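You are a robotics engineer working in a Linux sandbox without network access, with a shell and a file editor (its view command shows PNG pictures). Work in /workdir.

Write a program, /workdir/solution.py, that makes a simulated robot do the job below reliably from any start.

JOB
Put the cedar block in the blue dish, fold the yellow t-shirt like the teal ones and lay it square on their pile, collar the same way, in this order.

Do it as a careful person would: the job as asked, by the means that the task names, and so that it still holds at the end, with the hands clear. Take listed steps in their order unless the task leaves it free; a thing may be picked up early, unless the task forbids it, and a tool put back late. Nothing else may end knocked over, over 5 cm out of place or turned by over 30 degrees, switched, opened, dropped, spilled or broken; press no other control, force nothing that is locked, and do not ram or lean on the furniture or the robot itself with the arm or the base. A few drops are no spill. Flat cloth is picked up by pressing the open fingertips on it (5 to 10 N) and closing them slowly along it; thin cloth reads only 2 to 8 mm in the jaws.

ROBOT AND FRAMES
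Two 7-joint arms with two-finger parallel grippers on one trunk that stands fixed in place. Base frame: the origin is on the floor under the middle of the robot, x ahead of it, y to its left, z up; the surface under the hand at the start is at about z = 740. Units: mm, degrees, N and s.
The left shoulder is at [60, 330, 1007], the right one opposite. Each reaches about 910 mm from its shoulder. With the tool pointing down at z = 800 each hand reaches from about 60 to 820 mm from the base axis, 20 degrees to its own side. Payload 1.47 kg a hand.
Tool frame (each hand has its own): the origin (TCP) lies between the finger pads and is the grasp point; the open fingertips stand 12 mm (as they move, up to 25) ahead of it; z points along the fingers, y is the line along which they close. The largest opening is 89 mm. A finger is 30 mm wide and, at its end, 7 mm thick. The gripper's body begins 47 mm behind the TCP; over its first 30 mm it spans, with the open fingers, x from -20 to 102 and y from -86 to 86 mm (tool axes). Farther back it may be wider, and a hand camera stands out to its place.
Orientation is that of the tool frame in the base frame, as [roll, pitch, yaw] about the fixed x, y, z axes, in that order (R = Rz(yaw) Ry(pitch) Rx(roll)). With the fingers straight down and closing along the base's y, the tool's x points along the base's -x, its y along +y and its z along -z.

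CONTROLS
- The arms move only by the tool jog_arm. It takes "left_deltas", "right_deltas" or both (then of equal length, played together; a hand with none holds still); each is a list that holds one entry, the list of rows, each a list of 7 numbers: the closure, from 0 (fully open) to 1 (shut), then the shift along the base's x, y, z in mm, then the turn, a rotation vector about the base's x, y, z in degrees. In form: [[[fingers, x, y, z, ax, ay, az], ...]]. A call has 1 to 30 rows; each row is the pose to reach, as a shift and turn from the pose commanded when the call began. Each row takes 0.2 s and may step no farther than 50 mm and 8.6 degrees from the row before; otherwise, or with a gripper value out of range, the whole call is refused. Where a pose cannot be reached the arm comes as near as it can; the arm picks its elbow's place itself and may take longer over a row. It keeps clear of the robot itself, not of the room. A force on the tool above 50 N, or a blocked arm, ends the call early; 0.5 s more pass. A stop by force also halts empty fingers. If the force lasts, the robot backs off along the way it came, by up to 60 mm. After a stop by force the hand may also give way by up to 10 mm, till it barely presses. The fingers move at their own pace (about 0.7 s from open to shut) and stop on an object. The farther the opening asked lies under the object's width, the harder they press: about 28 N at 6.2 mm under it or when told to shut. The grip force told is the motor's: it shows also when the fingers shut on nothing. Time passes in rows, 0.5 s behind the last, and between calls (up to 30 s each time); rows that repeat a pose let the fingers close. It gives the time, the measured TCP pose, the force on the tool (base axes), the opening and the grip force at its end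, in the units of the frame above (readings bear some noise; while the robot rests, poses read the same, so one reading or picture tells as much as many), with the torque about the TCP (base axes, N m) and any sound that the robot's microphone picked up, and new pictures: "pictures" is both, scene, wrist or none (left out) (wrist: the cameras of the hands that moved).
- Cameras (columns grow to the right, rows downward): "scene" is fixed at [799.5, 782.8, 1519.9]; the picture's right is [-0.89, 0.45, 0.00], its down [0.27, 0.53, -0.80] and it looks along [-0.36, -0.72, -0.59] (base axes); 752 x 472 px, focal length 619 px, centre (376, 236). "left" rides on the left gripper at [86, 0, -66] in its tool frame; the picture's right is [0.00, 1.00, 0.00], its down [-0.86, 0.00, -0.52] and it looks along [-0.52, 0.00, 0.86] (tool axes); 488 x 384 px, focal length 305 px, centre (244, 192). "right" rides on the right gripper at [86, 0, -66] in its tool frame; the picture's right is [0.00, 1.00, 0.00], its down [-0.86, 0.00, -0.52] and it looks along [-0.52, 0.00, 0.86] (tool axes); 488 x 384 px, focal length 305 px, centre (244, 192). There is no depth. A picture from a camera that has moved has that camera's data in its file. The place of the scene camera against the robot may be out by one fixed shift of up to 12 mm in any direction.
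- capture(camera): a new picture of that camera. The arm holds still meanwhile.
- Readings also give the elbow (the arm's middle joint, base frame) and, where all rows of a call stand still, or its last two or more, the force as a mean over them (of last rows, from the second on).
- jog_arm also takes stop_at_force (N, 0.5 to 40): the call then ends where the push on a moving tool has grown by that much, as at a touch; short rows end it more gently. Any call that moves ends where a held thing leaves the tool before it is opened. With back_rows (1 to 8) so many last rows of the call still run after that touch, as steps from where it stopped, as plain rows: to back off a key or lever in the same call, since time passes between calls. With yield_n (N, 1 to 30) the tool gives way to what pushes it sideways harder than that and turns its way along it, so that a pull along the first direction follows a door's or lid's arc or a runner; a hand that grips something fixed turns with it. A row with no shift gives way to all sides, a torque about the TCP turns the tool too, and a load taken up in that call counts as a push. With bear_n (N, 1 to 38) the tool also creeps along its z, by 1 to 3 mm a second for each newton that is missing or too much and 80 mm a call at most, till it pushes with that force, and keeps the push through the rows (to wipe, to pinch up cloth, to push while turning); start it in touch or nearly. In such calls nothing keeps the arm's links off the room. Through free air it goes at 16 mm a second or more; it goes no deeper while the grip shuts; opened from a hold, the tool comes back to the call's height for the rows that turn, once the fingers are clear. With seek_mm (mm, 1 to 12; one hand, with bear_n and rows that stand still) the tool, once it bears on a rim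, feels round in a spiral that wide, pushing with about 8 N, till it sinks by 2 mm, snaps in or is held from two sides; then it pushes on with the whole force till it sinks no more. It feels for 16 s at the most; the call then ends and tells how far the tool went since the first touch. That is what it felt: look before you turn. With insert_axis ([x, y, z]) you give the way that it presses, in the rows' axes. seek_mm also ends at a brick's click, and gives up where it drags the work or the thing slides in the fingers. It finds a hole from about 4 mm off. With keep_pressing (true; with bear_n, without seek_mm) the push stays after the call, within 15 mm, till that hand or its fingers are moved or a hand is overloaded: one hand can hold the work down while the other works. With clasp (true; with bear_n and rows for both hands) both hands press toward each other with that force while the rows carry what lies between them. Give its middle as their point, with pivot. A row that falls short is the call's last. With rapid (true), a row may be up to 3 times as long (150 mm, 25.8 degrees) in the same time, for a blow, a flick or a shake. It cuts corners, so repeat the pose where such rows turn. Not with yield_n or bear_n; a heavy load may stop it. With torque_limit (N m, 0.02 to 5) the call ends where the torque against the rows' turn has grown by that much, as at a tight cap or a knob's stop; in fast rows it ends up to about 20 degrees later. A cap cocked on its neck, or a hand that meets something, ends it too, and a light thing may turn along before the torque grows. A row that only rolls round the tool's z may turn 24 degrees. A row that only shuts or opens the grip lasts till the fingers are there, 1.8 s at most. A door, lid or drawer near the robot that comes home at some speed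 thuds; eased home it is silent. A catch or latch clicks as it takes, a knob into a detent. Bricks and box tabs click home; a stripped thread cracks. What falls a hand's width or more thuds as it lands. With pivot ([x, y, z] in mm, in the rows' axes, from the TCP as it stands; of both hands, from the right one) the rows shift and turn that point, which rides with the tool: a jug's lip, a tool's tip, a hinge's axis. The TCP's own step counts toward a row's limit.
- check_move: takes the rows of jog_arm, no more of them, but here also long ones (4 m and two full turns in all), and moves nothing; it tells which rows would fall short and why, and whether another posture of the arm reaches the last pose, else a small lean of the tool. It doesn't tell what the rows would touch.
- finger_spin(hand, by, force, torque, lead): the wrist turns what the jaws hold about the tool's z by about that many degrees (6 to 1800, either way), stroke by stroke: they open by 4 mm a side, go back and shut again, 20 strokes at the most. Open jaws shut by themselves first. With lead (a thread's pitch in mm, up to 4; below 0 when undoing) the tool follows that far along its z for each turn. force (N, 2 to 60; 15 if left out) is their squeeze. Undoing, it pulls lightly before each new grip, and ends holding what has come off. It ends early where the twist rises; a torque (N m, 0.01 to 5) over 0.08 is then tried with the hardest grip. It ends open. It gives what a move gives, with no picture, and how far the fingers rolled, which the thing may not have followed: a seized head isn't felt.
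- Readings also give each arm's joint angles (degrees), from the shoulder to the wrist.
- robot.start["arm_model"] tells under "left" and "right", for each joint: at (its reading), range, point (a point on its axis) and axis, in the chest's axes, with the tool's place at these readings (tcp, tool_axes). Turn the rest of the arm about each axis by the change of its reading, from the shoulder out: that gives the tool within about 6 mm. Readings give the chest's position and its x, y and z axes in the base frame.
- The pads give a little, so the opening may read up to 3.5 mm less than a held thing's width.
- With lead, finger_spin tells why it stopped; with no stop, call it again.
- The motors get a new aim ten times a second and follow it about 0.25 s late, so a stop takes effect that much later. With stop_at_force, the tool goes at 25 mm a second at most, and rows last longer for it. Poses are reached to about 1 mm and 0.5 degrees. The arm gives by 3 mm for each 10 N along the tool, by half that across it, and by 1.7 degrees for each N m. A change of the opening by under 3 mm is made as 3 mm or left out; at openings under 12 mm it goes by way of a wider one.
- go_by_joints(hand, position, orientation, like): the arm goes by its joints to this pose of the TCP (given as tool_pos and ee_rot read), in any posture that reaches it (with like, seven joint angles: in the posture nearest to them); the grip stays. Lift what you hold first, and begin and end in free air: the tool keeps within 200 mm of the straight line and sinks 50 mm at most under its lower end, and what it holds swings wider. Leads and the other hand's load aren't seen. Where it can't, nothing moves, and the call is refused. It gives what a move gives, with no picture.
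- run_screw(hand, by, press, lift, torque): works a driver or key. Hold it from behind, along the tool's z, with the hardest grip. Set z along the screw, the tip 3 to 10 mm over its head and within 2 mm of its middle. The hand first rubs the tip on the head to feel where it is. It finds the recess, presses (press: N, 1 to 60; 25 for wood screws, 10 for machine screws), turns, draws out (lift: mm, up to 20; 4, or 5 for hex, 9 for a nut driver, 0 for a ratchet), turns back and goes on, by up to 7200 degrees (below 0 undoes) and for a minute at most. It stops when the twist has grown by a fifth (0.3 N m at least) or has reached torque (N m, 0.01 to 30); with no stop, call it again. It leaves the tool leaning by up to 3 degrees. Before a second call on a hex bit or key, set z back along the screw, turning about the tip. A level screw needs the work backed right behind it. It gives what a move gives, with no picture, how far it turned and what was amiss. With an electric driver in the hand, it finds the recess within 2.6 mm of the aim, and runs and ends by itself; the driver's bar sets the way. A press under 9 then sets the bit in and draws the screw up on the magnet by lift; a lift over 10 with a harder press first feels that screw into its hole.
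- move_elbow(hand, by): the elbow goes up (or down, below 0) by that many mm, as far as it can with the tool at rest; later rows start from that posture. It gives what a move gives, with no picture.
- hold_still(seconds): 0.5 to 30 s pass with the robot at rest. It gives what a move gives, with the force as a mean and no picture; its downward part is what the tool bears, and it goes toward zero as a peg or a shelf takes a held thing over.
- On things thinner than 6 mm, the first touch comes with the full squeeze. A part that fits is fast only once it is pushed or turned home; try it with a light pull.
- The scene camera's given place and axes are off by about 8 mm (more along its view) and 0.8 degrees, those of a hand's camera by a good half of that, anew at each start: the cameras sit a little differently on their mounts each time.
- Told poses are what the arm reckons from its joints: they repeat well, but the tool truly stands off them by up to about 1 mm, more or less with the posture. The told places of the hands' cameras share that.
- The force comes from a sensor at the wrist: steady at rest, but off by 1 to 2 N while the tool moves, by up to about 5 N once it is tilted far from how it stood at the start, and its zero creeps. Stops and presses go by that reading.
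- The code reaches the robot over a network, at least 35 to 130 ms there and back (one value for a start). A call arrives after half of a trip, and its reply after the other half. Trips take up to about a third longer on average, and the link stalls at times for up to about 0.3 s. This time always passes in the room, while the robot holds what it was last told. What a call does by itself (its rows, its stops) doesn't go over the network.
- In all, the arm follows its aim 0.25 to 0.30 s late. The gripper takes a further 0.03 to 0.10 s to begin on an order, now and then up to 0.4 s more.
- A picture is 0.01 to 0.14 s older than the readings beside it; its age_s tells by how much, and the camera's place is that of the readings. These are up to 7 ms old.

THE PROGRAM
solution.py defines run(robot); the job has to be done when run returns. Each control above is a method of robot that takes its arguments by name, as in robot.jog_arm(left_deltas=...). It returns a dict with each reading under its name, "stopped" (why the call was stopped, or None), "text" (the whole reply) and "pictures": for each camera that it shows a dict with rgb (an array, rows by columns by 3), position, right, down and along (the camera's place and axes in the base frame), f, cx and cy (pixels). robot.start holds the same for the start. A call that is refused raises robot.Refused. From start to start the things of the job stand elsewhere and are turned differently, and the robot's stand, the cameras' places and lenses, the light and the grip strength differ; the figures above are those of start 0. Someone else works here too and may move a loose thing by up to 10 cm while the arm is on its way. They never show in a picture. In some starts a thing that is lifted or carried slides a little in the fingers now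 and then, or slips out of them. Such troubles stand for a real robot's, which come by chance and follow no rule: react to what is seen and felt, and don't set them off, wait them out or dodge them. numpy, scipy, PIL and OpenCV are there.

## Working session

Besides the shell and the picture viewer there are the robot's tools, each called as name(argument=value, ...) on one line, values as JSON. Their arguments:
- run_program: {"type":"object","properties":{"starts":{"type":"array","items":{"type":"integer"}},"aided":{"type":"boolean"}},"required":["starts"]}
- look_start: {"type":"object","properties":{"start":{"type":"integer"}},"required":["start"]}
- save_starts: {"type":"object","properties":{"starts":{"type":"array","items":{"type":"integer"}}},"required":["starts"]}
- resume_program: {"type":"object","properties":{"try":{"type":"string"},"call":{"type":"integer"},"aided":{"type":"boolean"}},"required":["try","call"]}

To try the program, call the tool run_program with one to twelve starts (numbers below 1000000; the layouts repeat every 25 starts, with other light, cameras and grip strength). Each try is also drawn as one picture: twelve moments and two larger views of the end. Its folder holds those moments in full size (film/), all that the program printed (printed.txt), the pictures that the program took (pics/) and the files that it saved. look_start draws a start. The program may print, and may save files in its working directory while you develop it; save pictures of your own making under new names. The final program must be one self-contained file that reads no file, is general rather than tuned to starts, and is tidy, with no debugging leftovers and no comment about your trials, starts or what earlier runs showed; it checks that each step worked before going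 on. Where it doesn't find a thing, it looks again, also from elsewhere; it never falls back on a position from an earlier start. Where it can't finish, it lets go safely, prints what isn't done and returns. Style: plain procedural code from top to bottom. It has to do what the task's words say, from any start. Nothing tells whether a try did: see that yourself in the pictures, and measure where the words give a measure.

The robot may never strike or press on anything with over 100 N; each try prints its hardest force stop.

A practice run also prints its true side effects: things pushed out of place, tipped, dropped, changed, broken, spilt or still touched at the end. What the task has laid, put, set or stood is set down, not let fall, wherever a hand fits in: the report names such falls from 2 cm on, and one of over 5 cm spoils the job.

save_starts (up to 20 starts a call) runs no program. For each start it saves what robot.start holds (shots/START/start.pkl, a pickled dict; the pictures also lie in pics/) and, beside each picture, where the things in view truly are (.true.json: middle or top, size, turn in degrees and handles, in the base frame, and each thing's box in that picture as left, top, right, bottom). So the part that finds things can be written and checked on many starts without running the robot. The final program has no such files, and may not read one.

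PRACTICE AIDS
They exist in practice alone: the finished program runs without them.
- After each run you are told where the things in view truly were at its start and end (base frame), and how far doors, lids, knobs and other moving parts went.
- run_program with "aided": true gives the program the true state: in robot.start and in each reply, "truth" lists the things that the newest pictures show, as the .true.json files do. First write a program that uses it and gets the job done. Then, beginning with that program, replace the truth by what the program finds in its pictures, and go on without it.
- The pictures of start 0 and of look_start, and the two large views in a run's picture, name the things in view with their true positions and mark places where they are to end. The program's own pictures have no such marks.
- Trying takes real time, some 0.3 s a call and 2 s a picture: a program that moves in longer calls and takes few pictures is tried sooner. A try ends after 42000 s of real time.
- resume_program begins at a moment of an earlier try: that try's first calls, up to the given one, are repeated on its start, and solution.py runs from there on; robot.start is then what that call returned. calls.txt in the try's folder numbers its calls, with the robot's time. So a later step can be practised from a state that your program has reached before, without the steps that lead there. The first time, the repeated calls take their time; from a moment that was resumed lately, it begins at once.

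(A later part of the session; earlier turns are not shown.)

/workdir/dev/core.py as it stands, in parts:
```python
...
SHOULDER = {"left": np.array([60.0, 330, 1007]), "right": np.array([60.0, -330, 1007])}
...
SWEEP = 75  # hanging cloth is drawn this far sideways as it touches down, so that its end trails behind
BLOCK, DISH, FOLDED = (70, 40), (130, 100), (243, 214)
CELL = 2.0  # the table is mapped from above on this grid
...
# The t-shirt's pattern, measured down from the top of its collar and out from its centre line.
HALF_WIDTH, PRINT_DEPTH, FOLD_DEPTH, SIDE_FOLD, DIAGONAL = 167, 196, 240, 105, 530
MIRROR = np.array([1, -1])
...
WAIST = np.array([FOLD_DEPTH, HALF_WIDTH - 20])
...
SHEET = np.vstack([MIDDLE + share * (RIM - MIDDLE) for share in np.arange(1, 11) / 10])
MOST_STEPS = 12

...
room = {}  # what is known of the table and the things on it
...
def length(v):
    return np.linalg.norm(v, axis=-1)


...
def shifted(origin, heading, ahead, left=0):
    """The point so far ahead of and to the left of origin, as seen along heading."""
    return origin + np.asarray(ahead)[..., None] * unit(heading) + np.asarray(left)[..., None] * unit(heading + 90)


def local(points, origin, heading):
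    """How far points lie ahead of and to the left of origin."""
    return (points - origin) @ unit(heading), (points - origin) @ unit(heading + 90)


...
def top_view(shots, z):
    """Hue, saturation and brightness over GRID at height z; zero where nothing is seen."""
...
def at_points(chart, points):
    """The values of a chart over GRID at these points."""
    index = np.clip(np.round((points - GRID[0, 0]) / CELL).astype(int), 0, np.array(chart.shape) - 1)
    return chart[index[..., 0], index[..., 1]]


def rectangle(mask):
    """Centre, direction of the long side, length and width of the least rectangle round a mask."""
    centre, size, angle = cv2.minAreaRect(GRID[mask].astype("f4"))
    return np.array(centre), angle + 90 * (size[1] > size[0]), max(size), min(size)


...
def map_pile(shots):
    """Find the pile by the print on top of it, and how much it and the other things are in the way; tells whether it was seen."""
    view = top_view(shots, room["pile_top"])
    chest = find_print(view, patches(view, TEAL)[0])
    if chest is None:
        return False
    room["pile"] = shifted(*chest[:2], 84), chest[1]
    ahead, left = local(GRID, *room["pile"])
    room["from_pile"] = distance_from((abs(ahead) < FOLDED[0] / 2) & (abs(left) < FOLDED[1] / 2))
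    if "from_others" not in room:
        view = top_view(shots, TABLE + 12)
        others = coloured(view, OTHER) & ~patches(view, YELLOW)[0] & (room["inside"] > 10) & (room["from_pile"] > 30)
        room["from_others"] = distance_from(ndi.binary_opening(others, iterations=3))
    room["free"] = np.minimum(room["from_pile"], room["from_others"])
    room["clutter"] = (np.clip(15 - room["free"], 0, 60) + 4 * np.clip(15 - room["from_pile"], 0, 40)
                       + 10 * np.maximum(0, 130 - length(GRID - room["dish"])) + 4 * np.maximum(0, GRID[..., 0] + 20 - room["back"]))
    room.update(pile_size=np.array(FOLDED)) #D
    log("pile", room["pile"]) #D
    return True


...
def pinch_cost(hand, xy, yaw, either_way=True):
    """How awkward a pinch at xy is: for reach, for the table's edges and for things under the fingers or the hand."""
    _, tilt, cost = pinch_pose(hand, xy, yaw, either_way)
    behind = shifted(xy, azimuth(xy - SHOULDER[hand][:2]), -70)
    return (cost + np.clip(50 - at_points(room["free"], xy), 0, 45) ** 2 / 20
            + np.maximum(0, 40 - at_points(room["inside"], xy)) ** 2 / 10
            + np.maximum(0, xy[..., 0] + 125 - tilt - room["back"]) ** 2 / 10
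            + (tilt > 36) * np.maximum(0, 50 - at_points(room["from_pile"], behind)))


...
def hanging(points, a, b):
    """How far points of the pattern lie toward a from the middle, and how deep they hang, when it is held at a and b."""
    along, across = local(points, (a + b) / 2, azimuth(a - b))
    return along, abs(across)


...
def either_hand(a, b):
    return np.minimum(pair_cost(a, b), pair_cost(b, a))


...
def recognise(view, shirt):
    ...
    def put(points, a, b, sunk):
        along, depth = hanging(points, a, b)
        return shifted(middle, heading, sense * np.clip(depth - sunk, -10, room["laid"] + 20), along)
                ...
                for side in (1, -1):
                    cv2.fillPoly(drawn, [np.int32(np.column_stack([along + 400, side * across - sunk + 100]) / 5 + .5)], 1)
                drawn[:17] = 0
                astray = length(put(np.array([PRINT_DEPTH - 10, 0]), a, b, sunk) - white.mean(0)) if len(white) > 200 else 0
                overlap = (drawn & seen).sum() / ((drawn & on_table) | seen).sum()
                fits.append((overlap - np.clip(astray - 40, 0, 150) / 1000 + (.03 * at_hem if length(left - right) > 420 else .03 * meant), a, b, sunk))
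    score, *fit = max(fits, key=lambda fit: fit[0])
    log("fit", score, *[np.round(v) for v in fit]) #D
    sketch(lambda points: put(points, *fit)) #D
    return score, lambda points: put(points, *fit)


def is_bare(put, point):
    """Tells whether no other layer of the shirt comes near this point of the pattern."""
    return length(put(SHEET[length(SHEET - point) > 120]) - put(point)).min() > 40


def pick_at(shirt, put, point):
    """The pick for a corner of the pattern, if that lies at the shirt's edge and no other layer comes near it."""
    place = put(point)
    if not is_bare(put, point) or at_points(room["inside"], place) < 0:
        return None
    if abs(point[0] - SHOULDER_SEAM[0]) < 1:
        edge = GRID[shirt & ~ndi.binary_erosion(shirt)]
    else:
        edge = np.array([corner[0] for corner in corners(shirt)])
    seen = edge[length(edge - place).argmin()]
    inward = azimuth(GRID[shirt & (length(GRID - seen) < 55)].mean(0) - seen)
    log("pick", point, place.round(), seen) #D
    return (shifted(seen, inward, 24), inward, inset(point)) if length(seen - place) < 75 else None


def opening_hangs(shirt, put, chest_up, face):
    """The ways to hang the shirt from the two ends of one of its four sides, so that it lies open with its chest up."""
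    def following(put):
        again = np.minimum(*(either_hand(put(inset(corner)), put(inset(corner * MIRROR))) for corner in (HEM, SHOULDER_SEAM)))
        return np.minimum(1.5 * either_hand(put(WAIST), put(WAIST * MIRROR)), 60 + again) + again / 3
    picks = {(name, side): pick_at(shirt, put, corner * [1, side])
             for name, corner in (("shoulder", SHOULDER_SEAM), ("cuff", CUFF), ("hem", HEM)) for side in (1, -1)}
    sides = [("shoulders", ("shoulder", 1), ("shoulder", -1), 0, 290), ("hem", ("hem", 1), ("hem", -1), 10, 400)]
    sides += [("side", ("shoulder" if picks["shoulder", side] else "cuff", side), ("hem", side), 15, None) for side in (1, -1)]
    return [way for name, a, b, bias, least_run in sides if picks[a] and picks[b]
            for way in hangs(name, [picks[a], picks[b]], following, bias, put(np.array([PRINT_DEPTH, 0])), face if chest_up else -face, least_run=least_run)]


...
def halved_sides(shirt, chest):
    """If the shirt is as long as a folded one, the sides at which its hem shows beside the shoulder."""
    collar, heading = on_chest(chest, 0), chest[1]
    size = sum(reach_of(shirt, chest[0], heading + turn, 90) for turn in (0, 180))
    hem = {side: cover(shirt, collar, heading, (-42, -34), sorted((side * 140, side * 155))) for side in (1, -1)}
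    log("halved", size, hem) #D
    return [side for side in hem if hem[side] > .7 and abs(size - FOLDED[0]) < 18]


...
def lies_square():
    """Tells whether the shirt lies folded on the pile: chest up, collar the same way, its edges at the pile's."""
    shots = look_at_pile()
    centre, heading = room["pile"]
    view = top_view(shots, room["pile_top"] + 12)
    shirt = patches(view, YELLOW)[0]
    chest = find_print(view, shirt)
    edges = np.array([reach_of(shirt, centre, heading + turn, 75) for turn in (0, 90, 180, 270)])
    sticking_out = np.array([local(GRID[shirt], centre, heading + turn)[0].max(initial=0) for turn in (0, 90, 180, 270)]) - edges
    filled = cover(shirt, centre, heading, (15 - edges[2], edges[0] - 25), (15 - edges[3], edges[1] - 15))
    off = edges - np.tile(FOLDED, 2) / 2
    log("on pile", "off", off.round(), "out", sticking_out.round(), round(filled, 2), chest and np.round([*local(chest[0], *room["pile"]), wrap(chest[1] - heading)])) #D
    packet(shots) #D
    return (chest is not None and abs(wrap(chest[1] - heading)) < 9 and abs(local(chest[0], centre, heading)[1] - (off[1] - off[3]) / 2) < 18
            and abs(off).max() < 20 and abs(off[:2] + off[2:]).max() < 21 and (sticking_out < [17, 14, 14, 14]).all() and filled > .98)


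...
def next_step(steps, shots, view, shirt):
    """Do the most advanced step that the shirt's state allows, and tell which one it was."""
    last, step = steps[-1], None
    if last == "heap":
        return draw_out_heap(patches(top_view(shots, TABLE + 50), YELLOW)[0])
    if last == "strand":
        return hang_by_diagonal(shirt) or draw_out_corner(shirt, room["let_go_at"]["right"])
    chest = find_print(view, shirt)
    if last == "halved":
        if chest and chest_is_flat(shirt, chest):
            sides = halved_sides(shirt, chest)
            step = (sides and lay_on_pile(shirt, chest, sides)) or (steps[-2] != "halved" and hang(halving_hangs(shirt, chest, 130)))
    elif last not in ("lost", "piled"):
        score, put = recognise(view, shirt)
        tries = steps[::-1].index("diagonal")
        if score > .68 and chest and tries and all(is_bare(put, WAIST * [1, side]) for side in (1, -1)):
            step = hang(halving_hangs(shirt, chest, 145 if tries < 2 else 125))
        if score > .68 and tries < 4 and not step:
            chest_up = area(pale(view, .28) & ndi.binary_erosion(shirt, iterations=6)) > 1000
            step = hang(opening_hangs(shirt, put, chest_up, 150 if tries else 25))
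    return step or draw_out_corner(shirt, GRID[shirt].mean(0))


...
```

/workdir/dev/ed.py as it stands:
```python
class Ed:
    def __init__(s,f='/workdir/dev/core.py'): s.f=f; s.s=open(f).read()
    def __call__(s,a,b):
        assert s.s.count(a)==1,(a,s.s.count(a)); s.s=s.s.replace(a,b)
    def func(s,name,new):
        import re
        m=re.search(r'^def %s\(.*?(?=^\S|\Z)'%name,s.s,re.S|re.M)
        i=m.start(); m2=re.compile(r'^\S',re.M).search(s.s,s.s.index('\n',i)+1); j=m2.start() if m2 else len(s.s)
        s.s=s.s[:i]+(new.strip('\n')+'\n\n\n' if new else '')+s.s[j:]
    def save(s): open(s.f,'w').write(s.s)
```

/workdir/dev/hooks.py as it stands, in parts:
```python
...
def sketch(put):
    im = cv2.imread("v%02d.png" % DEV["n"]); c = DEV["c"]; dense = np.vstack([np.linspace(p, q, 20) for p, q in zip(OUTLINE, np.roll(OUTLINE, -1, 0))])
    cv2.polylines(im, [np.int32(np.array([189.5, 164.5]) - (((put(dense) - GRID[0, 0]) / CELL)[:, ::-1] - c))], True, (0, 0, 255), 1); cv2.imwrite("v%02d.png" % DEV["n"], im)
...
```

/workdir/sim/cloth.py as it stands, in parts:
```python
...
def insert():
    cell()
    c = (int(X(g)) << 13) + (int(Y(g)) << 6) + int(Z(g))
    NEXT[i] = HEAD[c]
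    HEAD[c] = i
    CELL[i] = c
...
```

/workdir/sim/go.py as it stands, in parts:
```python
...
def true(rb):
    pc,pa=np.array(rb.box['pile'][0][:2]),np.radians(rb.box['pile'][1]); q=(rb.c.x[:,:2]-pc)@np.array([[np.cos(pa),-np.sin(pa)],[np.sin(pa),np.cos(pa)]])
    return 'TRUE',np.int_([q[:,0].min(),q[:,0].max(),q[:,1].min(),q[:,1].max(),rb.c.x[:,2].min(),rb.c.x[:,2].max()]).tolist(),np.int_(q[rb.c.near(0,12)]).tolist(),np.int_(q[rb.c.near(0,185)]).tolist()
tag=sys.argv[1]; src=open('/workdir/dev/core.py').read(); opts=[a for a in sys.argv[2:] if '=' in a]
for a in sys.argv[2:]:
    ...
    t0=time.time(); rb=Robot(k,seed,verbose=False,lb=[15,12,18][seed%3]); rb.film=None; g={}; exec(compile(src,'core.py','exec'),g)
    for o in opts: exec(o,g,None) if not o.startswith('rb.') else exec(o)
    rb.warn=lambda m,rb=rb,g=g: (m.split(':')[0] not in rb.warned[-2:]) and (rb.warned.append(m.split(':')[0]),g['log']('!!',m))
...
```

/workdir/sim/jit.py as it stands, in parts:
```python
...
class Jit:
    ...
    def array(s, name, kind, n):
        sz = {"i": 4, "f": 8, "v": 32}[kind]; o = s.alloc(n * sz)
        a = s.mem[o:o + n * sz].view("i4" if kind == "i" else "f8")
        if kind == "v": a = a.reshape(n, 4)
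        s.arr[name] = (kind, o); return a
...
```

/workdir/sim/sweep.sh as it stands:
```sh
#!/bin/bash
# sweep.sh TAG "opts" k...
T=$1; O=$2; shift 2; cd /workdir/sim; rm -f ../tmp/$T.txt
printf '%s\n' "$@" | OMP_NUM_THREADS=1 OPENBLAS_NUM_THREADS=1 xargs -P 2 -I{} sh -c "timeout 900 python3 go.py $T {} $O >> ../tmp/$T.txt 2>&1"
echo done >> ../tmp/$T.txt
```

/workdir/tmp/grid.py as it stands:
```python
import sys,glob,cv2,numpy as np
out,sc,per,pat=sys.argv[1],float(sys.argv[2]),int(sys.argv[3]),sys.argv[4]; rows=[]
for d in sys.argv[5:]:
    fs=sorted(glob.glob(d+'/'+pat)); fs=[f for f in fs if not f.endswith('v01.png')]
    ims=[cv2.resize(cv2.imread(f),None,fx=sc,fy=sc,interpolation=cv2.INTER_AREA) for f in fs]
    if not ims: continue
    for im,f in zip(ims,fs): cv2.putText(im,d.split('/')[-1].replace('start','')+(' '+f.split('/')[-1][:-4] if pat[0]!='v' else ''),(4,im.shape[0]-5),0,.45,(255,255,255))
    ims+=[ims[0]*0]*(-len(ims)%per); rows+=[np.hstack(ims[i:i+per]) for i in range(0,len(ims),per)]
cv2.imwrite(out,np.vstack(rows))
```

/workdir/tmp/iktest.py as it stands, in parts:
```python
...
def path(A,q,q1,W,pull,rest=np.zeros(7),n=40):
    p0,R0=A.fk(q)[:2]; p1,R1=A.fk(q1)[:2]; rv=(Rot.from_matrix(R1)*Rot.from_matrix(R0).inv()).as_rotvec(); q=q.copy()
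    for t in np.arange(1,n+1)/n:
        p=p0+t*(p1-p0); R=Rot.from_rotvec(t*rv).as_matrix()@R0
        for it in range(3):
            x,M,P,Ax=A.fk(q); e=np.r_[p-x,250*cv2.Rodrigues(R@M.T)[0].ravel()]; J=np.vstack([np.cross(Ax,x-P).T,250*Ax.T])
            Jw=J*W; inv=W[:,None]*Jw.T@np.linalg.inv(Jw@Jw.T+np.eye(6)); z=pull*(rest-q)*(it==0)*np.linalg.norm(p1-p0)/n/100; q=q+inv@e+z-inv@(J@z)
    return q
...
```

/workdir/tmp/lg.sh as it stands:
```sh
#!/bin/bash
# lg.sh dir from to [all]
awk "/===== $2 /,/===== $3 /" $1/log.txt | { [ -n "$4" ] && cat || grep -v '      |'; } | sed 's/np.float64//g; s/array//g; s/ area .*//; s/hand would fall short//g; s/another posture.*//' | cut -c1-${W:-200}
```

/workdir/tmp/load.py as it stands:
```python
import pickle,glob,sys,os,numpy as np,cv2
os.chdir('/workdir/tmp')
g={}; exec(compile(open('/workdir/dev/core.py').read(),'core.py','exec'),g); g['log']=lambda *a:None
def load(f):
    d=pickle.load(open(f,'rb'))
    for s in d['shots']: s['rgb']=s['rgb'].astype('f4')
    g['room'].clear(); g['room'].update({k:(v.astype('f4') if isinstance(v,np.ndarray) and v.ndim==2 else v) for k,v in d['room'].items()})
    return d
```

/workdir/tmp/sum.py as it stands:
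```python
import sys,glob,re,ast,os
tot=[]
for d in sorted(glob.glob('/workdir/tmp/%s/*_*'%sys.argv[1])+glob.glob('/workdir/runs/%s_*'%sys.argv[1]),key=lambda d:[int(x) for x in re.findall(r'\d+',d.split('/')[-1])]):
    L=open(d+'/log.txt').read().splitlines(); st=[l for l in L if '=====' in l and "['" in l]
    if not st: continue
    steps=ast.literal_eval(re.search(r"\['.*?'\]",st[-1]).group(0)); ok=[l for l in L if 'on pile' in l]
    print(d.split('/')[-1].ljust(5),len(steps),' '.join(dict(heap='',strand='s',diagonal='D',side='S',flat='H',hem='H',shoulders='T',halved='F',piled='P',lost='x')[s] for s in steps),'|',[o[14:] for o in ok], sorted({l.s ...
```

View /workdir/tmp/a.png

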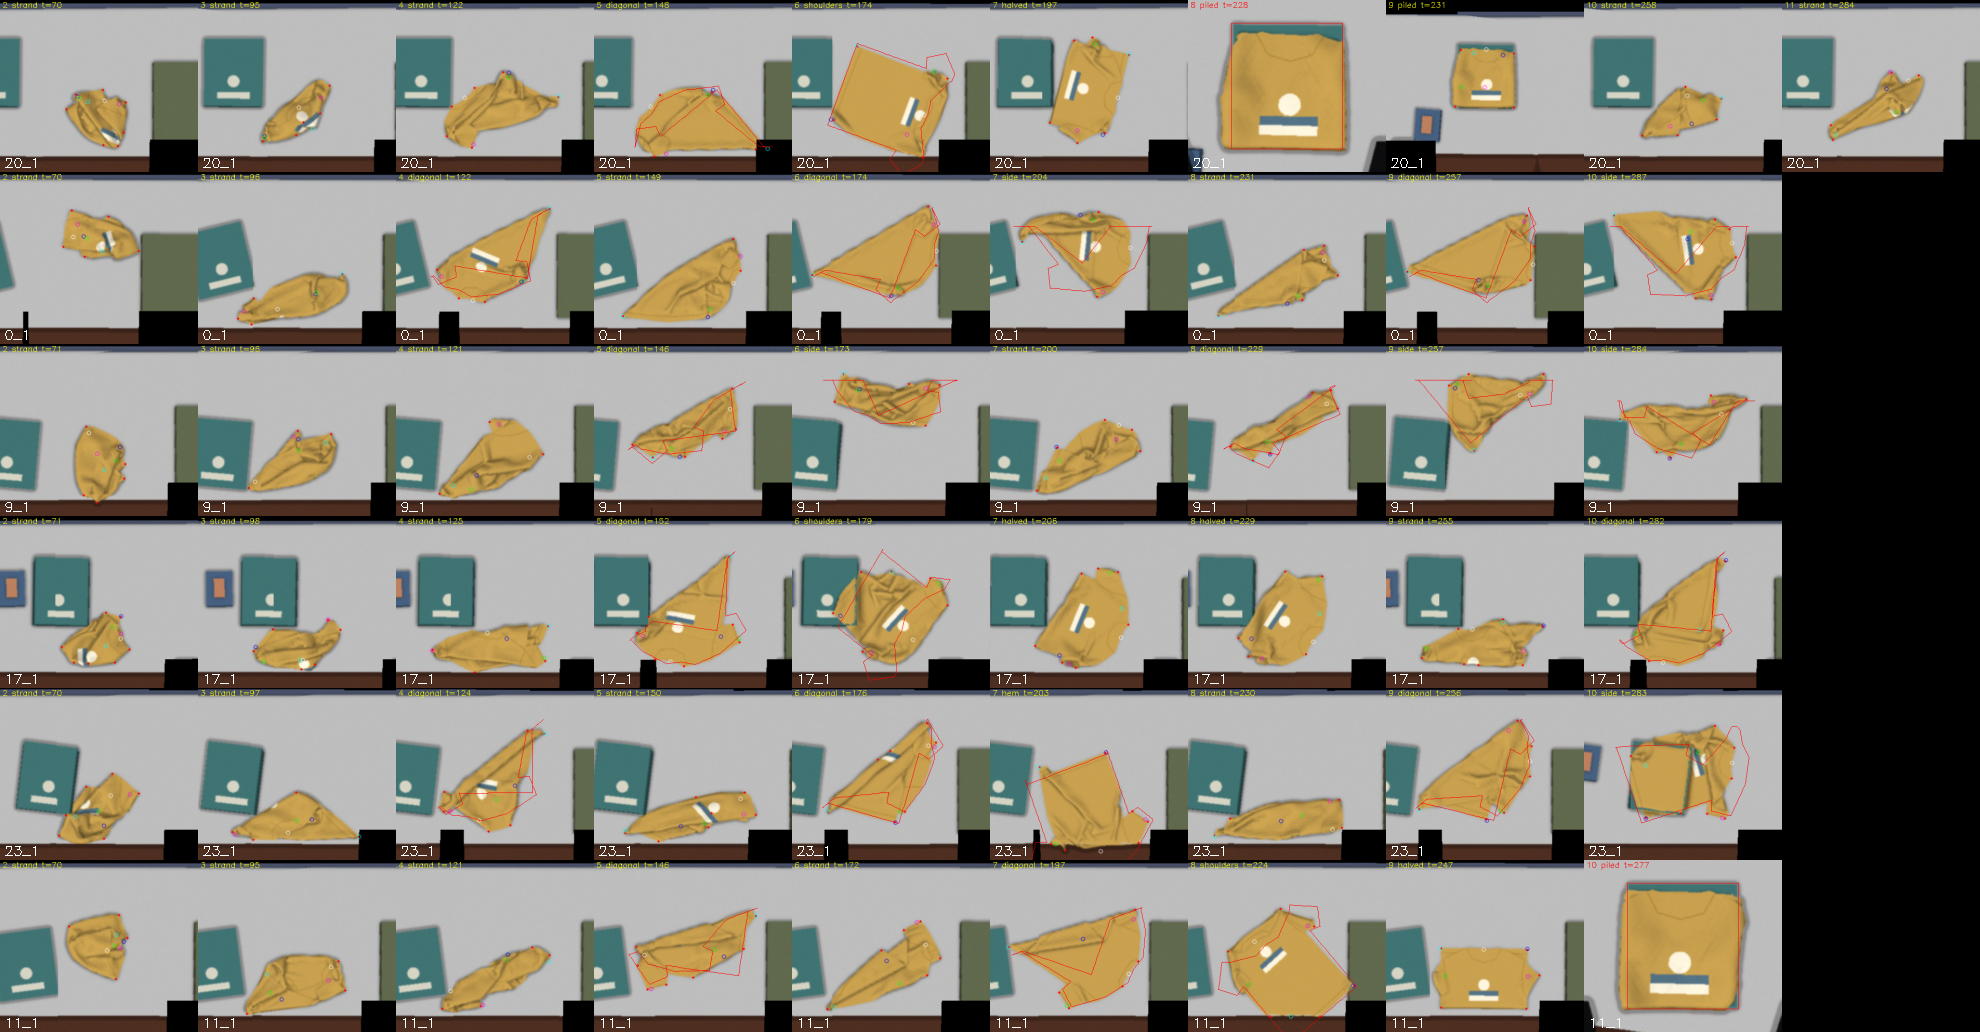

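```bash
cd /workdir; cat > tmp/t2.py <<'E'
exec(open('/workdir/tmp/load.py').read())
globals().update({k:v for k,v in g.items() if not k.startswith('__')})
ims=[]
def rect(s,c,h,z):
    P = shifted(c, h, *np.meshgrid(np.arange(165, -165, -.5), np.arange(160, -160, -.5), indexing="ij"))
    ray = np.dstack([P, np.full(P.shape[:2], z)]) - s["position"]; u, v = ((s[k] - .5 + s["f"] * (ray @ s[a]) / (ray @ s["along"])).astype("f4") for k, a in (("cx", "right"), ("cy", "down")))
    im = np.clip(cv2.remap(s["rgb"].astype("f4"), u, v, cv2.INTER_CUBIC)[..., ::-1] * 190, 0, 255).astype("u1").copy()
    cv2.rectangle(im,(320-215,330-244),(320+215,330+244),(0,0,255),1); return im
d=load('/workdir/runs/012_start20/s07.pkl'); ims.append(rect(d['shots'][0],np.array([627,75.]),0,778))
d=load('/workdir/runs/012_start20/s08.pkl'); ims.append(rect(d['shots'][0],np.array([627,75.]),0,797))
for p in d['truth'][0]['corners']+[d['truth'][0]['neck']]: cv2.circle(ims[-1],(int(320-2*(p[1]-75)),int(330-2*(p[0]-627))),5,(255,0,0),2)
d=load('/workdir/runs/012_start8/s12.pkl'); print(d['truth'],room['pile']); c,h=room['pile']; ims.append(rect(d['shots'][0],c,h,797))
for p in d['truth'][0]['corners']+[d['truth'][0]['neck']]: a,l=local(np.array(p[:2]),c,h); cv2.circle(ims[-1],(int(320-2*l),int(330-2*a)),5,(255,0,0),2)
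cv2.imwrite('/workdir/tmp/a.png',np.hstack(ims))
E
python3 tmp/t2.py; python3 -c "
import json
for t in json.load(open('/workdir/shots/20/pics/000_scene.true.json'))['things'] if isinstance(json.load(open('/workdir/shots/20/pics/000_scene.true.json')),dict) else json.load(open('/workdir/shots/20/pics/000_scene.true.json')): print(t)" | cut -c1-300
```

```text
[{'name': 'yellow t-shirt', 'centre': [577.0, 10.0, 797.0], 'corners': [[451.0, -41.0, 818.0], [685.0, -96.0, 787.0], [698.0, 95.0, 792.0], [455.0, 99.0, 792.0]], 'top_z': 823.0, 'own_corners': [[683.0, 55.0, 783.0], [673.0, 11.0, 789.0], [613.0, -30.0, 782.0], [588.0, -18.0, 809.0]], 'lies_open': 0.26, 'neck': [693.0, 0.0, 782.0]}] (array([566.96468064,   8.90020489]), np.float64(-2.907815462145436))
{'name': 'cedar block', 'centre': [633.0, 77.0, 791.0], 'size': [70.0, 40.0, 20.0], 'yaw': -79.0, 'tilt': 0, 'foot_top_z': [781.0, 801.0], 'box': [251, 303, 286, 341]}
{'name': 'blue dish', 'top': [433.0, 311.0, 744.0], 'size': [82.0, 112.0], 'yaw': 86.0}
{'name': 'yellow t-shirt', 'centre': [676.0, -392.0, 775.0], 'corners': [[574.0, -376.0, 746.0], [624.0, -502.0, 747.0], [765.0, -422.0, 750.0], [732.0, -278.0, 744.0]], 'top_z': 867.0, 'own_corners': [[672.0, -312.0, 742.0], [698.0, -385.0, 741.0], [580.0, -419.0, 741.0], [742.0, -325.0, 743.0]], '
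{'name': 'folded teal t-shirt', 'centre': [627.0, 75.0, 771.0], 'size': [215.0, 244.0, 21.0], 'yaw': -90.0, 'tilt': 0, 'foot_top_z': [761.0, 781.0], 'box': [206, 274, 340, 386]}
{'name': 'blue dish', 'centre': [433.0, 311.0, 749.0], 'size': [130.0, 100.0, 18.0], 'yaw': 176.0, 'tilt': 0, 'foot_top_z': [740.0, 758.0], 'box': [375, 364, 457, 429]}
{'name': 'folded teal t-shirt', 'centre': [636.0, 78.0, 750.0], 'size': [215.0, 244.0, 21.0], 'yaw': -93.0, 'tilt': 0, 'foot_top_z': [738.0, 762.0], 'box': [207, 323, 338, 395]}
```

View /workdir/tmp/a.png

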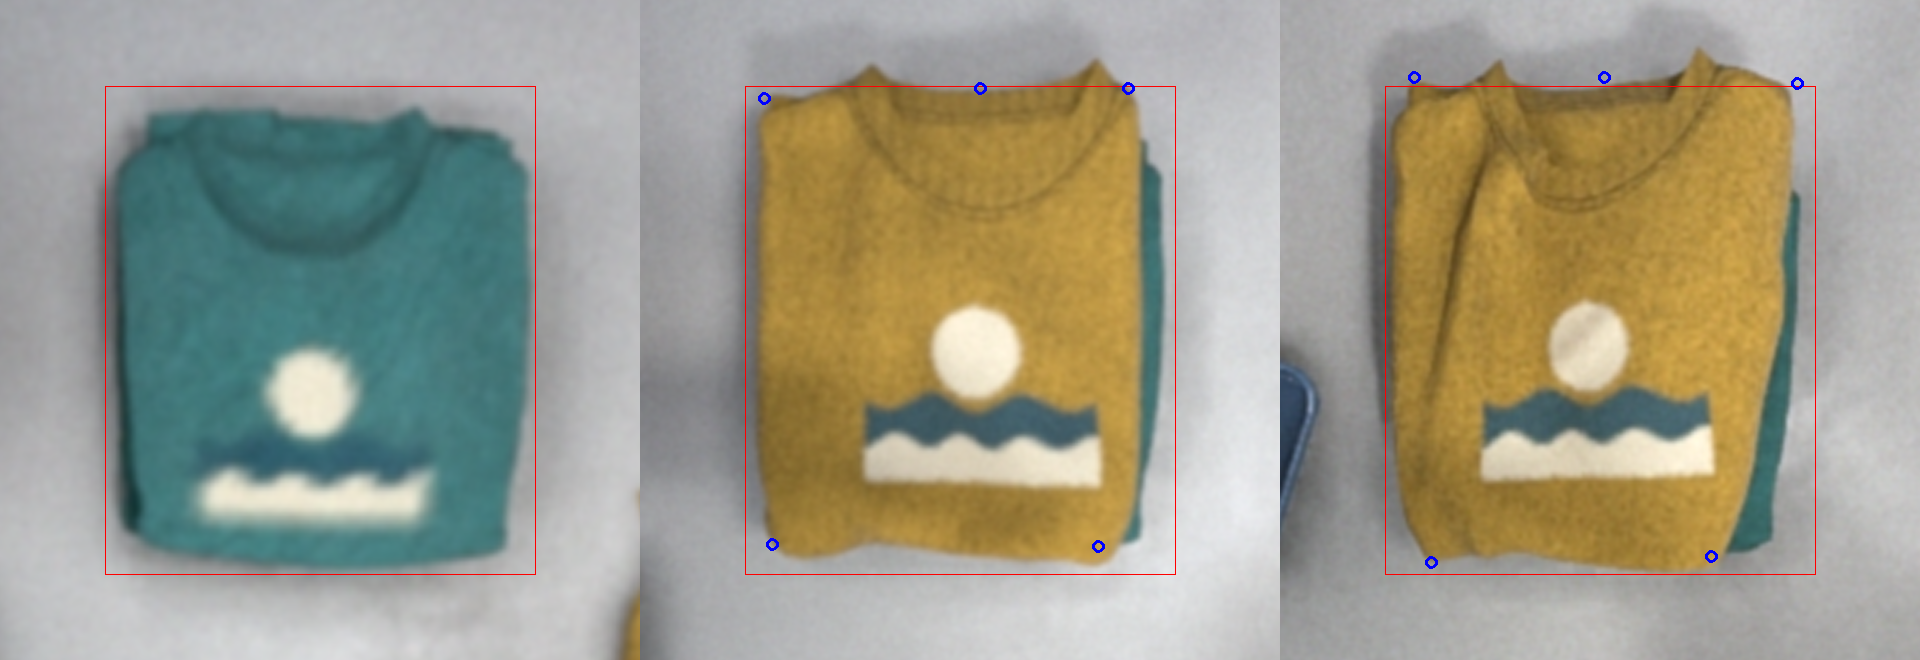

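```bash
cd /workdir; W=190 tmp/lg.sh tmp/F/17_1 7 9; W=190 tmp/lg.sh tmp/F/23_1 4 5;  W=190 tmp/lg.sh tmp/F/23_1 7 8; W=190 tmp/lg.sh tmp/F/0_1 4 5
```

```text
206.5 ===== 7 ['heap', 'strand', 'strand', 'strand', 'diagonal', 'shoulders', 'halved']
206.5 print [ 626. -322.] -112.5 sun 50 -2 band [ 20. 110.] 2092 1368
206.5 chest [1. 1. 1.]
206.5 halved 263.13 {1: (0.0), -1: (0.0)}
206.5 waist [ 643. -282.] {1: (162.211835199391), -1: (165.01774350924688)}
213.1 check 3 every row is in reach
213.1 halved cost 73 drop 240 [([ 240., -145.]), ([240., 142.])] ((72.60257576666481), ([ 660., -260.]), 60, -1, (290.0))
213.1 check 10 every row is in reach
213.1 pinch {'left': (([ 509., -226.]), -21, (4.)), 'right': (([ 774., -336.]), -20, (2.))}
218.1 plan 72.6 [ 660. -260.] 60 -1 290.0
229.7 print [632. -97.] -0.7 sun 51 1 band [ 25. 116.] 2968 1600
229.7 pile (([716.33075981, -98.09335518]), (-0.6943077948703831))
229.7 ===== 8 ['heap', 'strand', 'strand', 'strand', 'diagonal', 'shoulders', 'halved', 'halved']
229.7 print [ 639. -277.] -123.6 sun 50 0 band [ 19. 111.] 2100 1404
229.7 chest [1. 1. 1.]
229.7 halved 253.0 {1: (0.013333333333333334), -1: (0.0)}
236.3 pinch {'right': (([ 767., -451.]), -40, (4.))}
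241.2 plan 0.31 [480. -60.] -80 1 645.0
255.8 print [632. -96.] -1.4 sun 51 1 band [ 25. 116.] 2872 1608
255.8 pile (([716.05734317, -98.19622033]), (-1.4316753650625742))
255.8 ===== 9 ['heap', 'strand', 'strand', 'strand', 'diagonal', 'shoulders', 'halved', 'halved', 'strand']
124.3 ===== 4 ['heap', 'strand', 'strand', 'diagonal']
124.3 print [ 655. -373.] 172.0 sun 46 -30 band [19. 53.] 896 1220
124.3 fit 0.75 [ 82. 153.] [ 453. -153.] 80
124.3 pick [  46 -150] [ 536. -437.] [ 528. -458.]
124.3 pick [ 472 -167] [ 898. -576.] [ 844. -578.]
130.9 pinch {'right': (([ 842., -556.]), -51, (40.))}
136.3 plan 0.31 [480. -60.] -80 1 645.0
150.8 print [583. -34.] -6.5 sun 51 -1 band [ 25. 119.] 2972 1576
150.8 pile (([666.35259938, -43.12909997]), (-6.490466900922797))
150.8 ===== 5 ['heap', 'strand', 'strand', 'diagonal', 'strand']
203.8 ===== 7 ['heap', 'strand', 'strand', 'diagonal', 'strand', 'diagonal', 'hem']
203.8 fit 0.83 [450.  75.] [ 453. -153.] 0
203.8 pick [472 167] [ 648. -155.] [ 716. -204.]
203.8 pick [ 472 -167] [ 766. -468.] [ 770. -456.]
210.4 pinch {'right': (([ 699., -218.]), 40, (0.))}
214.8 plan 0.31 [480. -60.] -80 1 645.0
230.2 print [583. -34.] -6.6 sun 51 0 band [ 25. 119.] 2980 1580
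230.2 pile (([666.28940139, -43.41012813]), (-6.581362898108296))
230.2 ===== 8 ['heap', 'strand', 'strand', 'diagonal', 'strand', 'diagonal', 'hem', 'strand']
122.9 ===== 4 ['heap', 'strand', 'strand', 'diagonal']
122.9 print [ 639. -353.] 157.3 sun 47 2 band [ 19. 110.] 2068 1180
122.9 fit 0.81 [ 82. 153.] [ 453. -153.] 80
122.9 pick [  46 -150] [ 489. -404.] [ 492. -404.]
122.9 pick [ 472 -167] [ 821. -604.] [ 816. -598.]
129.5 pinch {'right': (([ 801., -582.]), -39, (22.))}
134.9 plan 0.14 [420. -80.] -70 1 645.0
149.1 print [531. -12.] 13.7 sun 51 -1 band [ 25. 117.] 2932 1576
149.1 pile (([612.62553099,   7.62891463]), (13.722409839910966))
149.1 ===== 5 ['heap', 'strand', 'strand', 'diagonal', 'strand']
```

```bash
cd /workdir; cat > tmp/e4.py <<'E'
import sys; sys.path.insert(0,'/workdir/dev')
from ed import Ed
e=Ed()
e("167, 196, 240, 105, 530","167, 196, 233, 105, 530")
e("(243, 214)","(230, 208)")
e("shifted(*chest[:2], 84)","shifted(*chest[:2], 82)")
e("(abs(ahead) < FOLDED[0] / 2) & (abs(left) < FOLDED[1] / 2))","(abs(ahead) < FOLDED[0] / 2 + 5) & (abs(left) < FOLDED[1] / 2 + 3))")
e("and abs(off).max() < 20 and abs(off[:2] + off[2:]).max() < 21 and","and abs(off - 2).max() < 18 and abs(off[:2] + off[2:] - 1).max() < 16 and")
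e('top_view(shots, room["pile_top"] + 12)','top_view(shots, room["pile_top"] + 15)')
e('''    sketch(lambda points: put(points, *fit)) #D
''','''    sketch(lambda points: put(points, *fit)) #D
    room["held_by"] = fit[:2]
''')
e.func("is_bare",'''def is_bare(point):
    """Tells whether no other layer of the shirt comes near this point of the pattern, the way it was laid."""
    along, depth = hanging(np.vstack([point, SHEET[length(SHEET - point) > 120]]), *room["held_by"])
    return np.hypot(along[1:] - along[0], depth[1:] - depth[0]).min() > 40 and depth[0] < room["laid"]
''')
e("if not is_bare(put, point) or","if not is_bare(point) or")
e("is_bare(put, WAIST * [1, side])","is_bare(WAIST * [1, side])")
e('''        return np.minimum(1.5 * either_hand(put(WAIST), put(WAIST * MIRROR)), 60 + again) + again / 3
''','''        sun = put(np.array([PRINT_DEPTH - 50, 0]))
        unseen = 2 * np.maximum(0, 40 - at_points(room["inside"], sun)) + np.clip(70 - at_points(room["from_pile"], sun), 0, 70) / 2
        return np.minimum(1.5 * either_hand(put(WAIST), put(WAIST * MIRROR)) + unseen, 100 + again) + again / 3
''')
e('''("shoulder", -1), 0, 290), ("hem", ("hem", 1), ("hem", -1), 10, 400)]''','''("shoulder", -1), 0, 350), ("hem", ("hem", 1), ("hem", -1), 10, 460)]''')
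e('''    return (cost + np.clip(50''','''    return (cost + (np.maximum(0, length(xy - SHOULDER[hand][:2]) - 790) / 12) ** 2 + np.clip(50''')
e("abs(size - FOLDED[0]) < 18","abs(size - FOLDED[0] - 2) < 16")
e("MOST_STEPS = 12","MOST_STEPS = 14")
e.save()
s=open('/workdir/sim/go.py').read()
s=s.replace("    for o in opts:","    g['FOLD_DEPTH']=243; g['WAIST'][0]=243; g['DRAPE'][:]=[(30, 370), (30, 340), (-140, 165), (-140, 155), (-20, 82), (55, 35), (90, 14)]\n    for o in opts:")
open('/workdir/sim/go.py','w').write(s)
E
python3 tmp/e4.py; timeout 575 sim/sweep.sh F "MOST_STEPS=9" 12:2 7:2 16:2 4:2 17:2 23:2; cut -c1-400 tmp/F.txt | grep -v "^[0-9]*:2 \|The shirt"; python3 tmp/sum.py F | grep _2; python3 tmp/grid.py tmp/a.png 0.52 10 'v[01]*.png' tmp/F/*_2
```

```text
done
7_2   9  x s s D T s D T | [] []
16_2  9  s s D S S F F s | [] []
17_2  9  x s s D S T T s | [] []
23_2  9  s s D T F F s D | [] []
```

View /workdir/tmp/a.png

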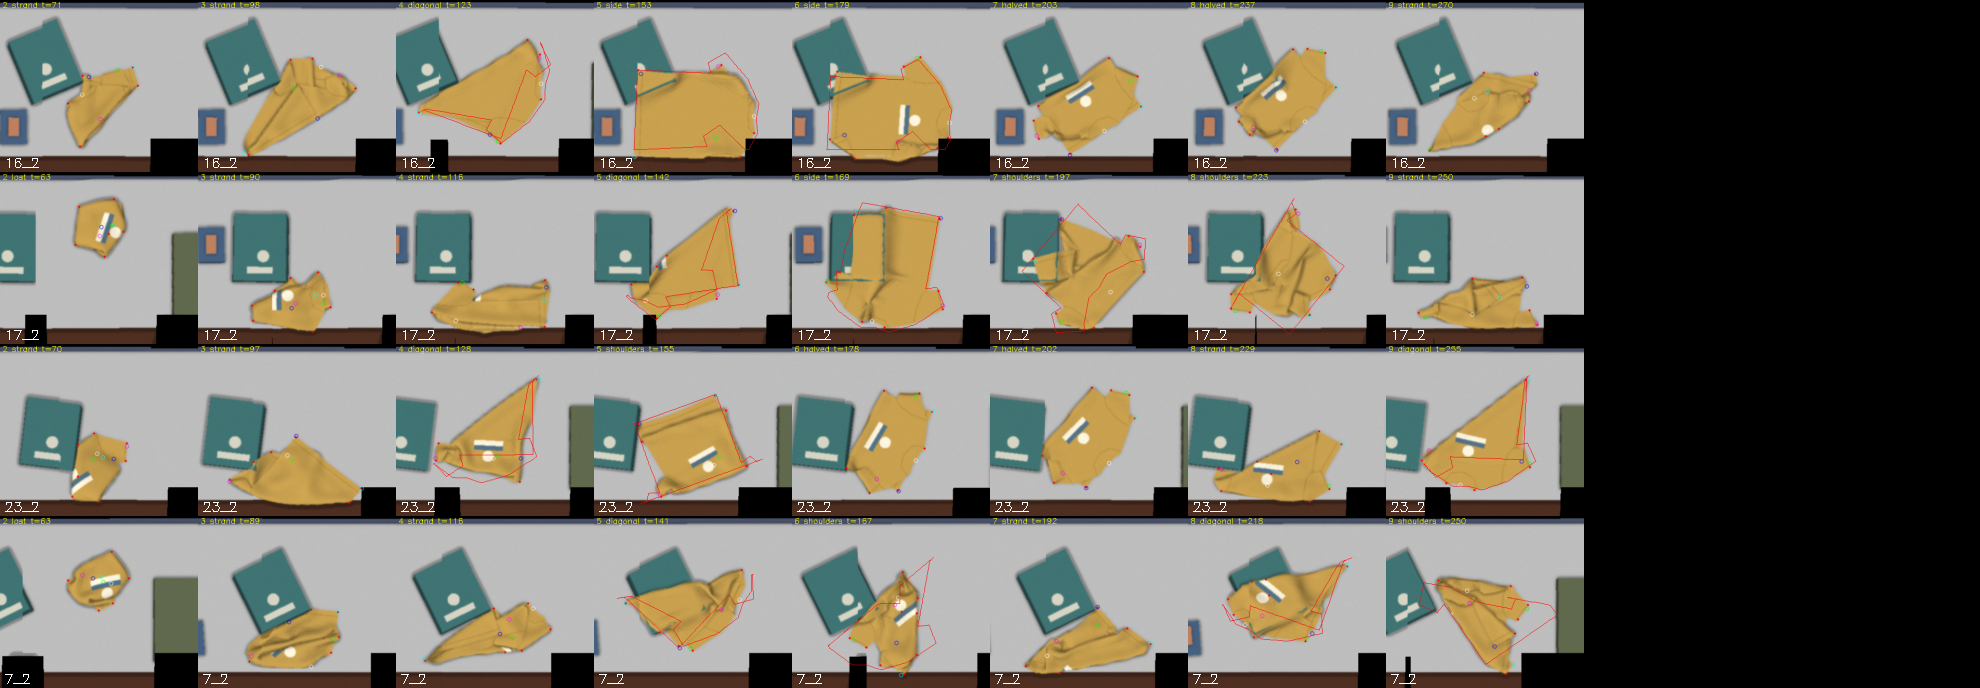

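```bash
cd /workdir; cat tmp/F.txt | cut -c1-200; W=190 tmp/lg.sh tmp/F/23_2 6 8; W=190 tmp/lg.sh tmp/F/16_2 7 9; tail -12 tmp/F/12_2/log.txt | cut -c1-200;  tail -12 tmp/F/4_2/log.txt | cut -c1-200; W=200 tmp/lg.sh tmp/F/7_2 1 2 all
```

```text
The shirt does not lie folded on the pile.
12:2 t 61 active 2 real 15 [] [] ('TRUE', [45, 294, -510, -260, 741, 781], [201, -391], [209, -369]) []
The shirt does not lie folded on the pile.
7:2 t 272 active 96 real 104 9 ['heap', 'lost', 'strand', 'strand', 'diagonal', 'shoulders', 'strand', 'diagonal', 'shoulders']  [] ('TRUE', [-365, -136, -256, 200, 730, 774], [-136, 73], [-204, 55]) 
The shirt does not lie folded on the pile.
16:2 t 293 active 97 real 91 9 ['heap', 'strand', 'strand', 'diagonal', 'side', 'side', 'halved', 'halved', 'strand']  [] ('TRUE', [-403, -95, -452, 49, 741, 771], [-358, -47], [-218, -154]) []
The shirt does not lie folded on the pile.
4:2 t 60 active 1 real 12 [] [] ('TRUE', [-282, -52, -527, -324, 741, 799], [-163, -407], [-149, -347]) []
The shirt does not lie folded on the pile.
17:2 t 273 active 100 real 108 9 ['heap', 'lost', 'strand', 'strand', 'diagonal', 'side', 'shoulders', 'shoulders', 'strand']  [] ('TRUE', [-309, 144, -536, -34, 679, 795], [-104, -264], [-32, -225]) 
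The shirt does not lie folded on the pile.
23:2 t 279 active 102 real 108 9 ['heap', 'strand', 'strand', 'diagonal', 'shoulders', 'halved', 'halved', 'strand', 'diagonal']  [] ('TRUE', [-232, 23, -513, -15, 727, 766], [-93, -427], [-29, -298])
done
178.7 ===== 6 ['heap', 'strand', 'strand', 'diagonal', 'shoulders', 'halved']
178.7 print [ 668. -243.] -121.3 sun 50 0 band [ 19. 112.] 2144 1420
178.7 chest [1. 1. 1.]
178.7 halved 234.51 {1: (0.0044444444444444444), -1: (0.008888888888888889)}
178.7 waist [ 683. -218.] {1: (167.40863950576065), -1: (162.53679713237844)}
185.3 check 3 every row is in reach
185.3 halved cost 122 drop 243 [([ 243., -143.]), ([243., 147.])] ((72.49374742307285), ([ 700., -280.]), 50, -1, (314.6666666666667))
185.3 check 10 every row is in reach
185.3 pinch {'left': (([ 561., -144.]), -33, (0.)), 'right': (([ 809., -294.]), -32, (12.))}
191.2 plan 72.49 [ 700. -280.] 50 -1 314.67
202.9 print [584. -35.] -6.8 sun 51 0 band [ 25. 120.] 3036 1604
202.9 pile (([665.34026653, -44.32067527]), (-6.776049874120417))
202.9 ===== 7 ['heap', 'strand', 'strand', 'diagonal', 'shoulders', 'halved', 'halved']
202.9 print [ 693. -279.] -134.8 sun 51 0 band [ 20. 109.] 2128 1408
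202.9 chest [1. 1. 1.]
202.9 halved 237.47 {1: (0.0), -1: (0.017777777777777778)}
209.5 pinch {'right': (([ 503., -215.]), -36, (0.))}
214.3 plan 0.31 [480. -60.] -80 1 645.0
229.7 print [584. -35.] -6.7 sun 51 0 band [ 25. 120.] 3024 1600
229.7 pile (([665.6234966 , -44.51646421]), (-6.725866352472963))
229.7 ===== 8 ['heap', 'strand', 'strand', 'diagonal', 'shoulders', 'halved', 'halved', 'strand']
203.9 ===== 7 ['heap', 'strand', 'strand', 'diagonal', 'side', 'side', 'halved']
203.9 print [ 598. -286.] -147.6 sun 49 0 band [ 18. 111.] 1880 1388
203.9 chest [1. 1. 1.]
203.9 halved 224.5 {1: (1.0), -1: (1.0)}
210.5 drape way 56 -1 ['right', 'left']
210.5 check 17 left : row 1 by 17 q [ 32.  67.  27.  22.  -2.  97. -94.]
210.5 check 17 left : row 1 by 17 q [ 32.  67.  27.  22.  -2.  97. -94.]
210.5 check 17 left : row 1 by 17 q [ 32.  67.  27.  22.  -2.  97. -94.]
210.5 drape way 482 -1 ['left', 'right']
210.5 waist [ 616. -274.] {1: (166.86171684118173), -1: (166.45738923113046)}
217.1 check 3 every row is in reach
217.1 halved cost 79 drop 243 [([ 243., -146.]), ([243., 147.])] ((65.38371024233479), ([ 620., -260.]), 50, -1, (336.3333333333333))
217.1 check 10 every row is in reach
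217.1 pinch {'left': (([ 537., -151.]), -55, (0.)), 'right': (([ 694., -398.]), -56, (0.))}
226.0 plan 65.38 [ 620. -260.] 50 -1 336.33
237.9 print [ 621. -177.] 23.9 sun 50 -1 band [ 26. 120.] 2964 1584
237.9 pile (([ 695.71818844, -143.29849834]), (23.892367544588893))
237.9 ===== 8 ['heap', 'strand', 'strand', 'diagonal', 'side', 'side', 'halved', 'halved']
237.9 print [ 613. -264.] -139.4 sun 48 4 band [ 22. 102.] 1492 1340
237.9 chest [1. 1. 1.]
237.9 halved 224.08 {1: (1.0), -1: (1.0)}
244.5 drape way 74 -1 ['right', 'left']
244.5 check 17 left : row 1 by 10 q [ 32.  68.  27.  23.  -1.  92. -92.]
244.5 check 17 left : row 1 by 10 q [ 32.  68.  27.  23.  -1.  92. -92.]
244.5 check 17 left : row 1 by 10 q [ 32.  68.  27.  23.  -1.  92. -92.]
244.5 drape way 527 -1 ['left', 'right']
251.1 pinch {'right': (([ 729., -450.]), -55, (0.))}
256.3 plan 10.08 [ 380. -160.] -50 1 606.67
270.5 print [ 620. -177.] 24.4 sun 50 -1 band [ 27. 119.] 2956 1568
270.5 pile (([ 695.06221751, -142.84837859]), (24.38312559604597))
270.5 ===== 9 ['heap', 'strand', 'strand', 'diagonal', 'side', 'side', 'halved', 'halved', 'strand']
 46.3 box 5 [394. -79.] 152 69 40
 46.3 block in dish? -1 -1
 48.1       | l [382, 71, 1299] w88.7 f[0, 0, 0] q[12, -24, 27, 92, -9, 84, 38] r [382, -339, 1299] w88.7 f[0, 0, 0] q[29, -44, -13, 108, -18, 85, 14]  W10
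 48.1 print [ 501. -294.] -24.4 sun 51 0 band [ 25. 120.] 2984 1592
 48.1 pile (array([ 575.50733412, -327.93474112]), np.float64(-24.39063352677192))
 50.7       | l [382, 40, 1299] w88.7 f[0, 0, 0] q[11, -19, 32, 88, -11, 85, 42] r [382, -708, 1299] w88.7 f[0, 0, 0] q[51, -37, -67, 71, -23, 92, -28]  W10
 51.9       | l [382, 40, 1299] w88.7 f[0, 0, 0] q[11, -19, 32, 88, -11, 85, 42] r [382, -720, 1299] w88.7 f[0, 0, 0] q[54, -37, -70, 68, -23, 93, -29]  W11
 53.9       | l [382, 40, 1299] w88.7 f[0, 0, 0] q[11, -19, 32, 88, -11, 85, 42] r [382, -508, 1299] w88.7 f[0, 0, 0] q[27, -44, -31, 100, -19, 85, -7]  W11
 56.0       | l [513, 40, 1302] w88.7 f[0, 0, 0] q[11, 9, 36, 59, -24, 93, 40] r [513, -708, 1302] w88.7 f[0, 0, 0] q[96, -29, -110, 46, -18, 91, -30]  W12
 57.7       | l [382, 40, 1299] w88.7 f[0, 0, 0] q[7, -20, 34, 88, -10, 85, 41] r [382, -700, 1299] w88.7 f[0, 0, 0] q[29, -14, -75, 73, 10, 88, -47]  W12
 61.0       | l [382, 300, 1299] w88.7 f[0, 0, 0] q[10, -41, -1, 108, -5, 82, 9] r [382, -200, 1299] w88.7 f[0, 0, 0] q[-3, -39, 17, 104, 4, 82, 14]  W13
 61.0 end [{'own_corners': [[569.0, -731.0, 742.0], [593.0, -727.0, 750.0], [596.0, -755.0, 753.0], [524.0, -700.0, 742.0]], 'neck': [601.0, -767.0, 742.0]}]
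 44.7 box 5 [541.  21.] 23 70 39
 44.7 block in dish? 6 1
 46.5       | l [402, 168, 1297] w88.7 f[0, 0, 0] q[9, -34, 15, 104, -5, 78, 24] r [402, -242, 1297] w88.7 f[0, 0, 0] q[24, -38, -1, 108, -14, 78, 22]  W7
 46.5 print [ 506. -284.] 33.2 sun 51 0 band [ 25. 118.] 2944 1572
 46.5 pile (array([ 575.04827955, -239.58427902]), np.float64(33.208435839162064))
 49.1       | l [402, 40, 1297] w88.7 f[0, 0, 0] q[6, -20, 34, 89, -11, 81, 41] r [402, -620, 1297] w88.7 f[0, 0, 0] q[32, -37, -49, 89, -16, 82, -22]  W7
 50.7       | l [402, 40, 1297] w88.7 f[0, 0, 0] q[6, -20, 34, 90, -11, 81, 41] r [402, -720, 1297] w88.7 f[0, 0, 0] q[51, -32, -75, 70, -14, 86, -33]  W8
 53.1       | l [402, 40, 1297] w88.7 f[0, 0, 0] q[6, -20, 34, 90, -11, 81, 41] r [402, -420, 1297] w88.7 f[0, 0, 0] q[18, -42, -19, 108, -13, 78, -1]  W8
 55.2       | l [513, 40, 1302] w88.7 f[0, 0, 0] q[8, 10, 41, 59, -26, 94, 41] r [513, -620, 1302] w88.7 f[0, 0, 0] q[11, 17, -72, 58, 39, 98, -46]  W9
 56.8       | l [402, 40, 1297] w88.7 f[0, 0, 0] q[1, -21, 37, 90, -9, 80, 39] r [402, -700, 1297] w88.7 f[0, 0, 0] q[28, -12, -76, 75, 14, 85, -48]  W10
 60.1       | l [402, 300, 1297] w88.7 f[0, 0, 0] q[5, -40, 1, 110, -3, 77, 6] r [402, -200, 1297] w88.7 f[0, 0, 0] q[-4, -38, 17, 106, 3, 77, 14]  W10
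 60.1 end [{'own_corners': [[720.0, -746.0, 742.0], [646.0, -622.0, 744.0], [696.0, -736.0, 749.0], [670.0, -728.0, 742.0]], 'neck': [661.0, -671.0, 742.0]}]
 49.3 ===== 1 ['heap']
 52.6       | l [568, 566, 1040] w88.7 f[0, 0, 0] q[-1, 9, -26, 98, 4, 64, -3] r [384, -523, 1298] w88.7 f[0, 0, 0] q[-14, -32, -17, 101, 7, 81, -30]  W10
 55.9       | l [568, 567, 1040] w88.7 f[0, 0, 0] q[-1, 9, -26, 98, 4, 64, -3] r [612, -233, 1040] w88.7 f[0, 0, 0] q[10, 8, 0, 98, 0, 64, 0]  W10
 58.5       | l [568, 567, 1040] w88.7 f[0, 0, 0] q[-1, 9, -26, 98, 4, 64, -3] r [614, -517, 808] w88.7 f[0, 0, 0] q[-10, 33, -10, 99, 8, 48, -25]  W10
 60.1       | l [568, 567, 1040] w88.7 f[0, 0, 0] q[-1, 9, -26, 98, 4, 64, -3] r [614, -517, 808] w0.0 f[0, 0, 0] q[-10, 33, -10, 99, 8, 48, -25]  W10
 63.9       | l [384, 40, 1298] w88.7 f[0, 0, 0] q[20, -19, 26, 89, -15, 84, 45] r [384, -544, 1298] w88.7 f[0, 0, 0] q[-14, -30, -20, 99, 8, 81, -33]  W11
 63.9 print [ 507. -177.] 26.0 sun 50 0 band [ 25. 119.] 3020 1580
 63.9 pile (([ 580.8262312, -140.5227307]), (26.030668476276645))
 63.9 ===== 2 ['heap', 'lost']
```

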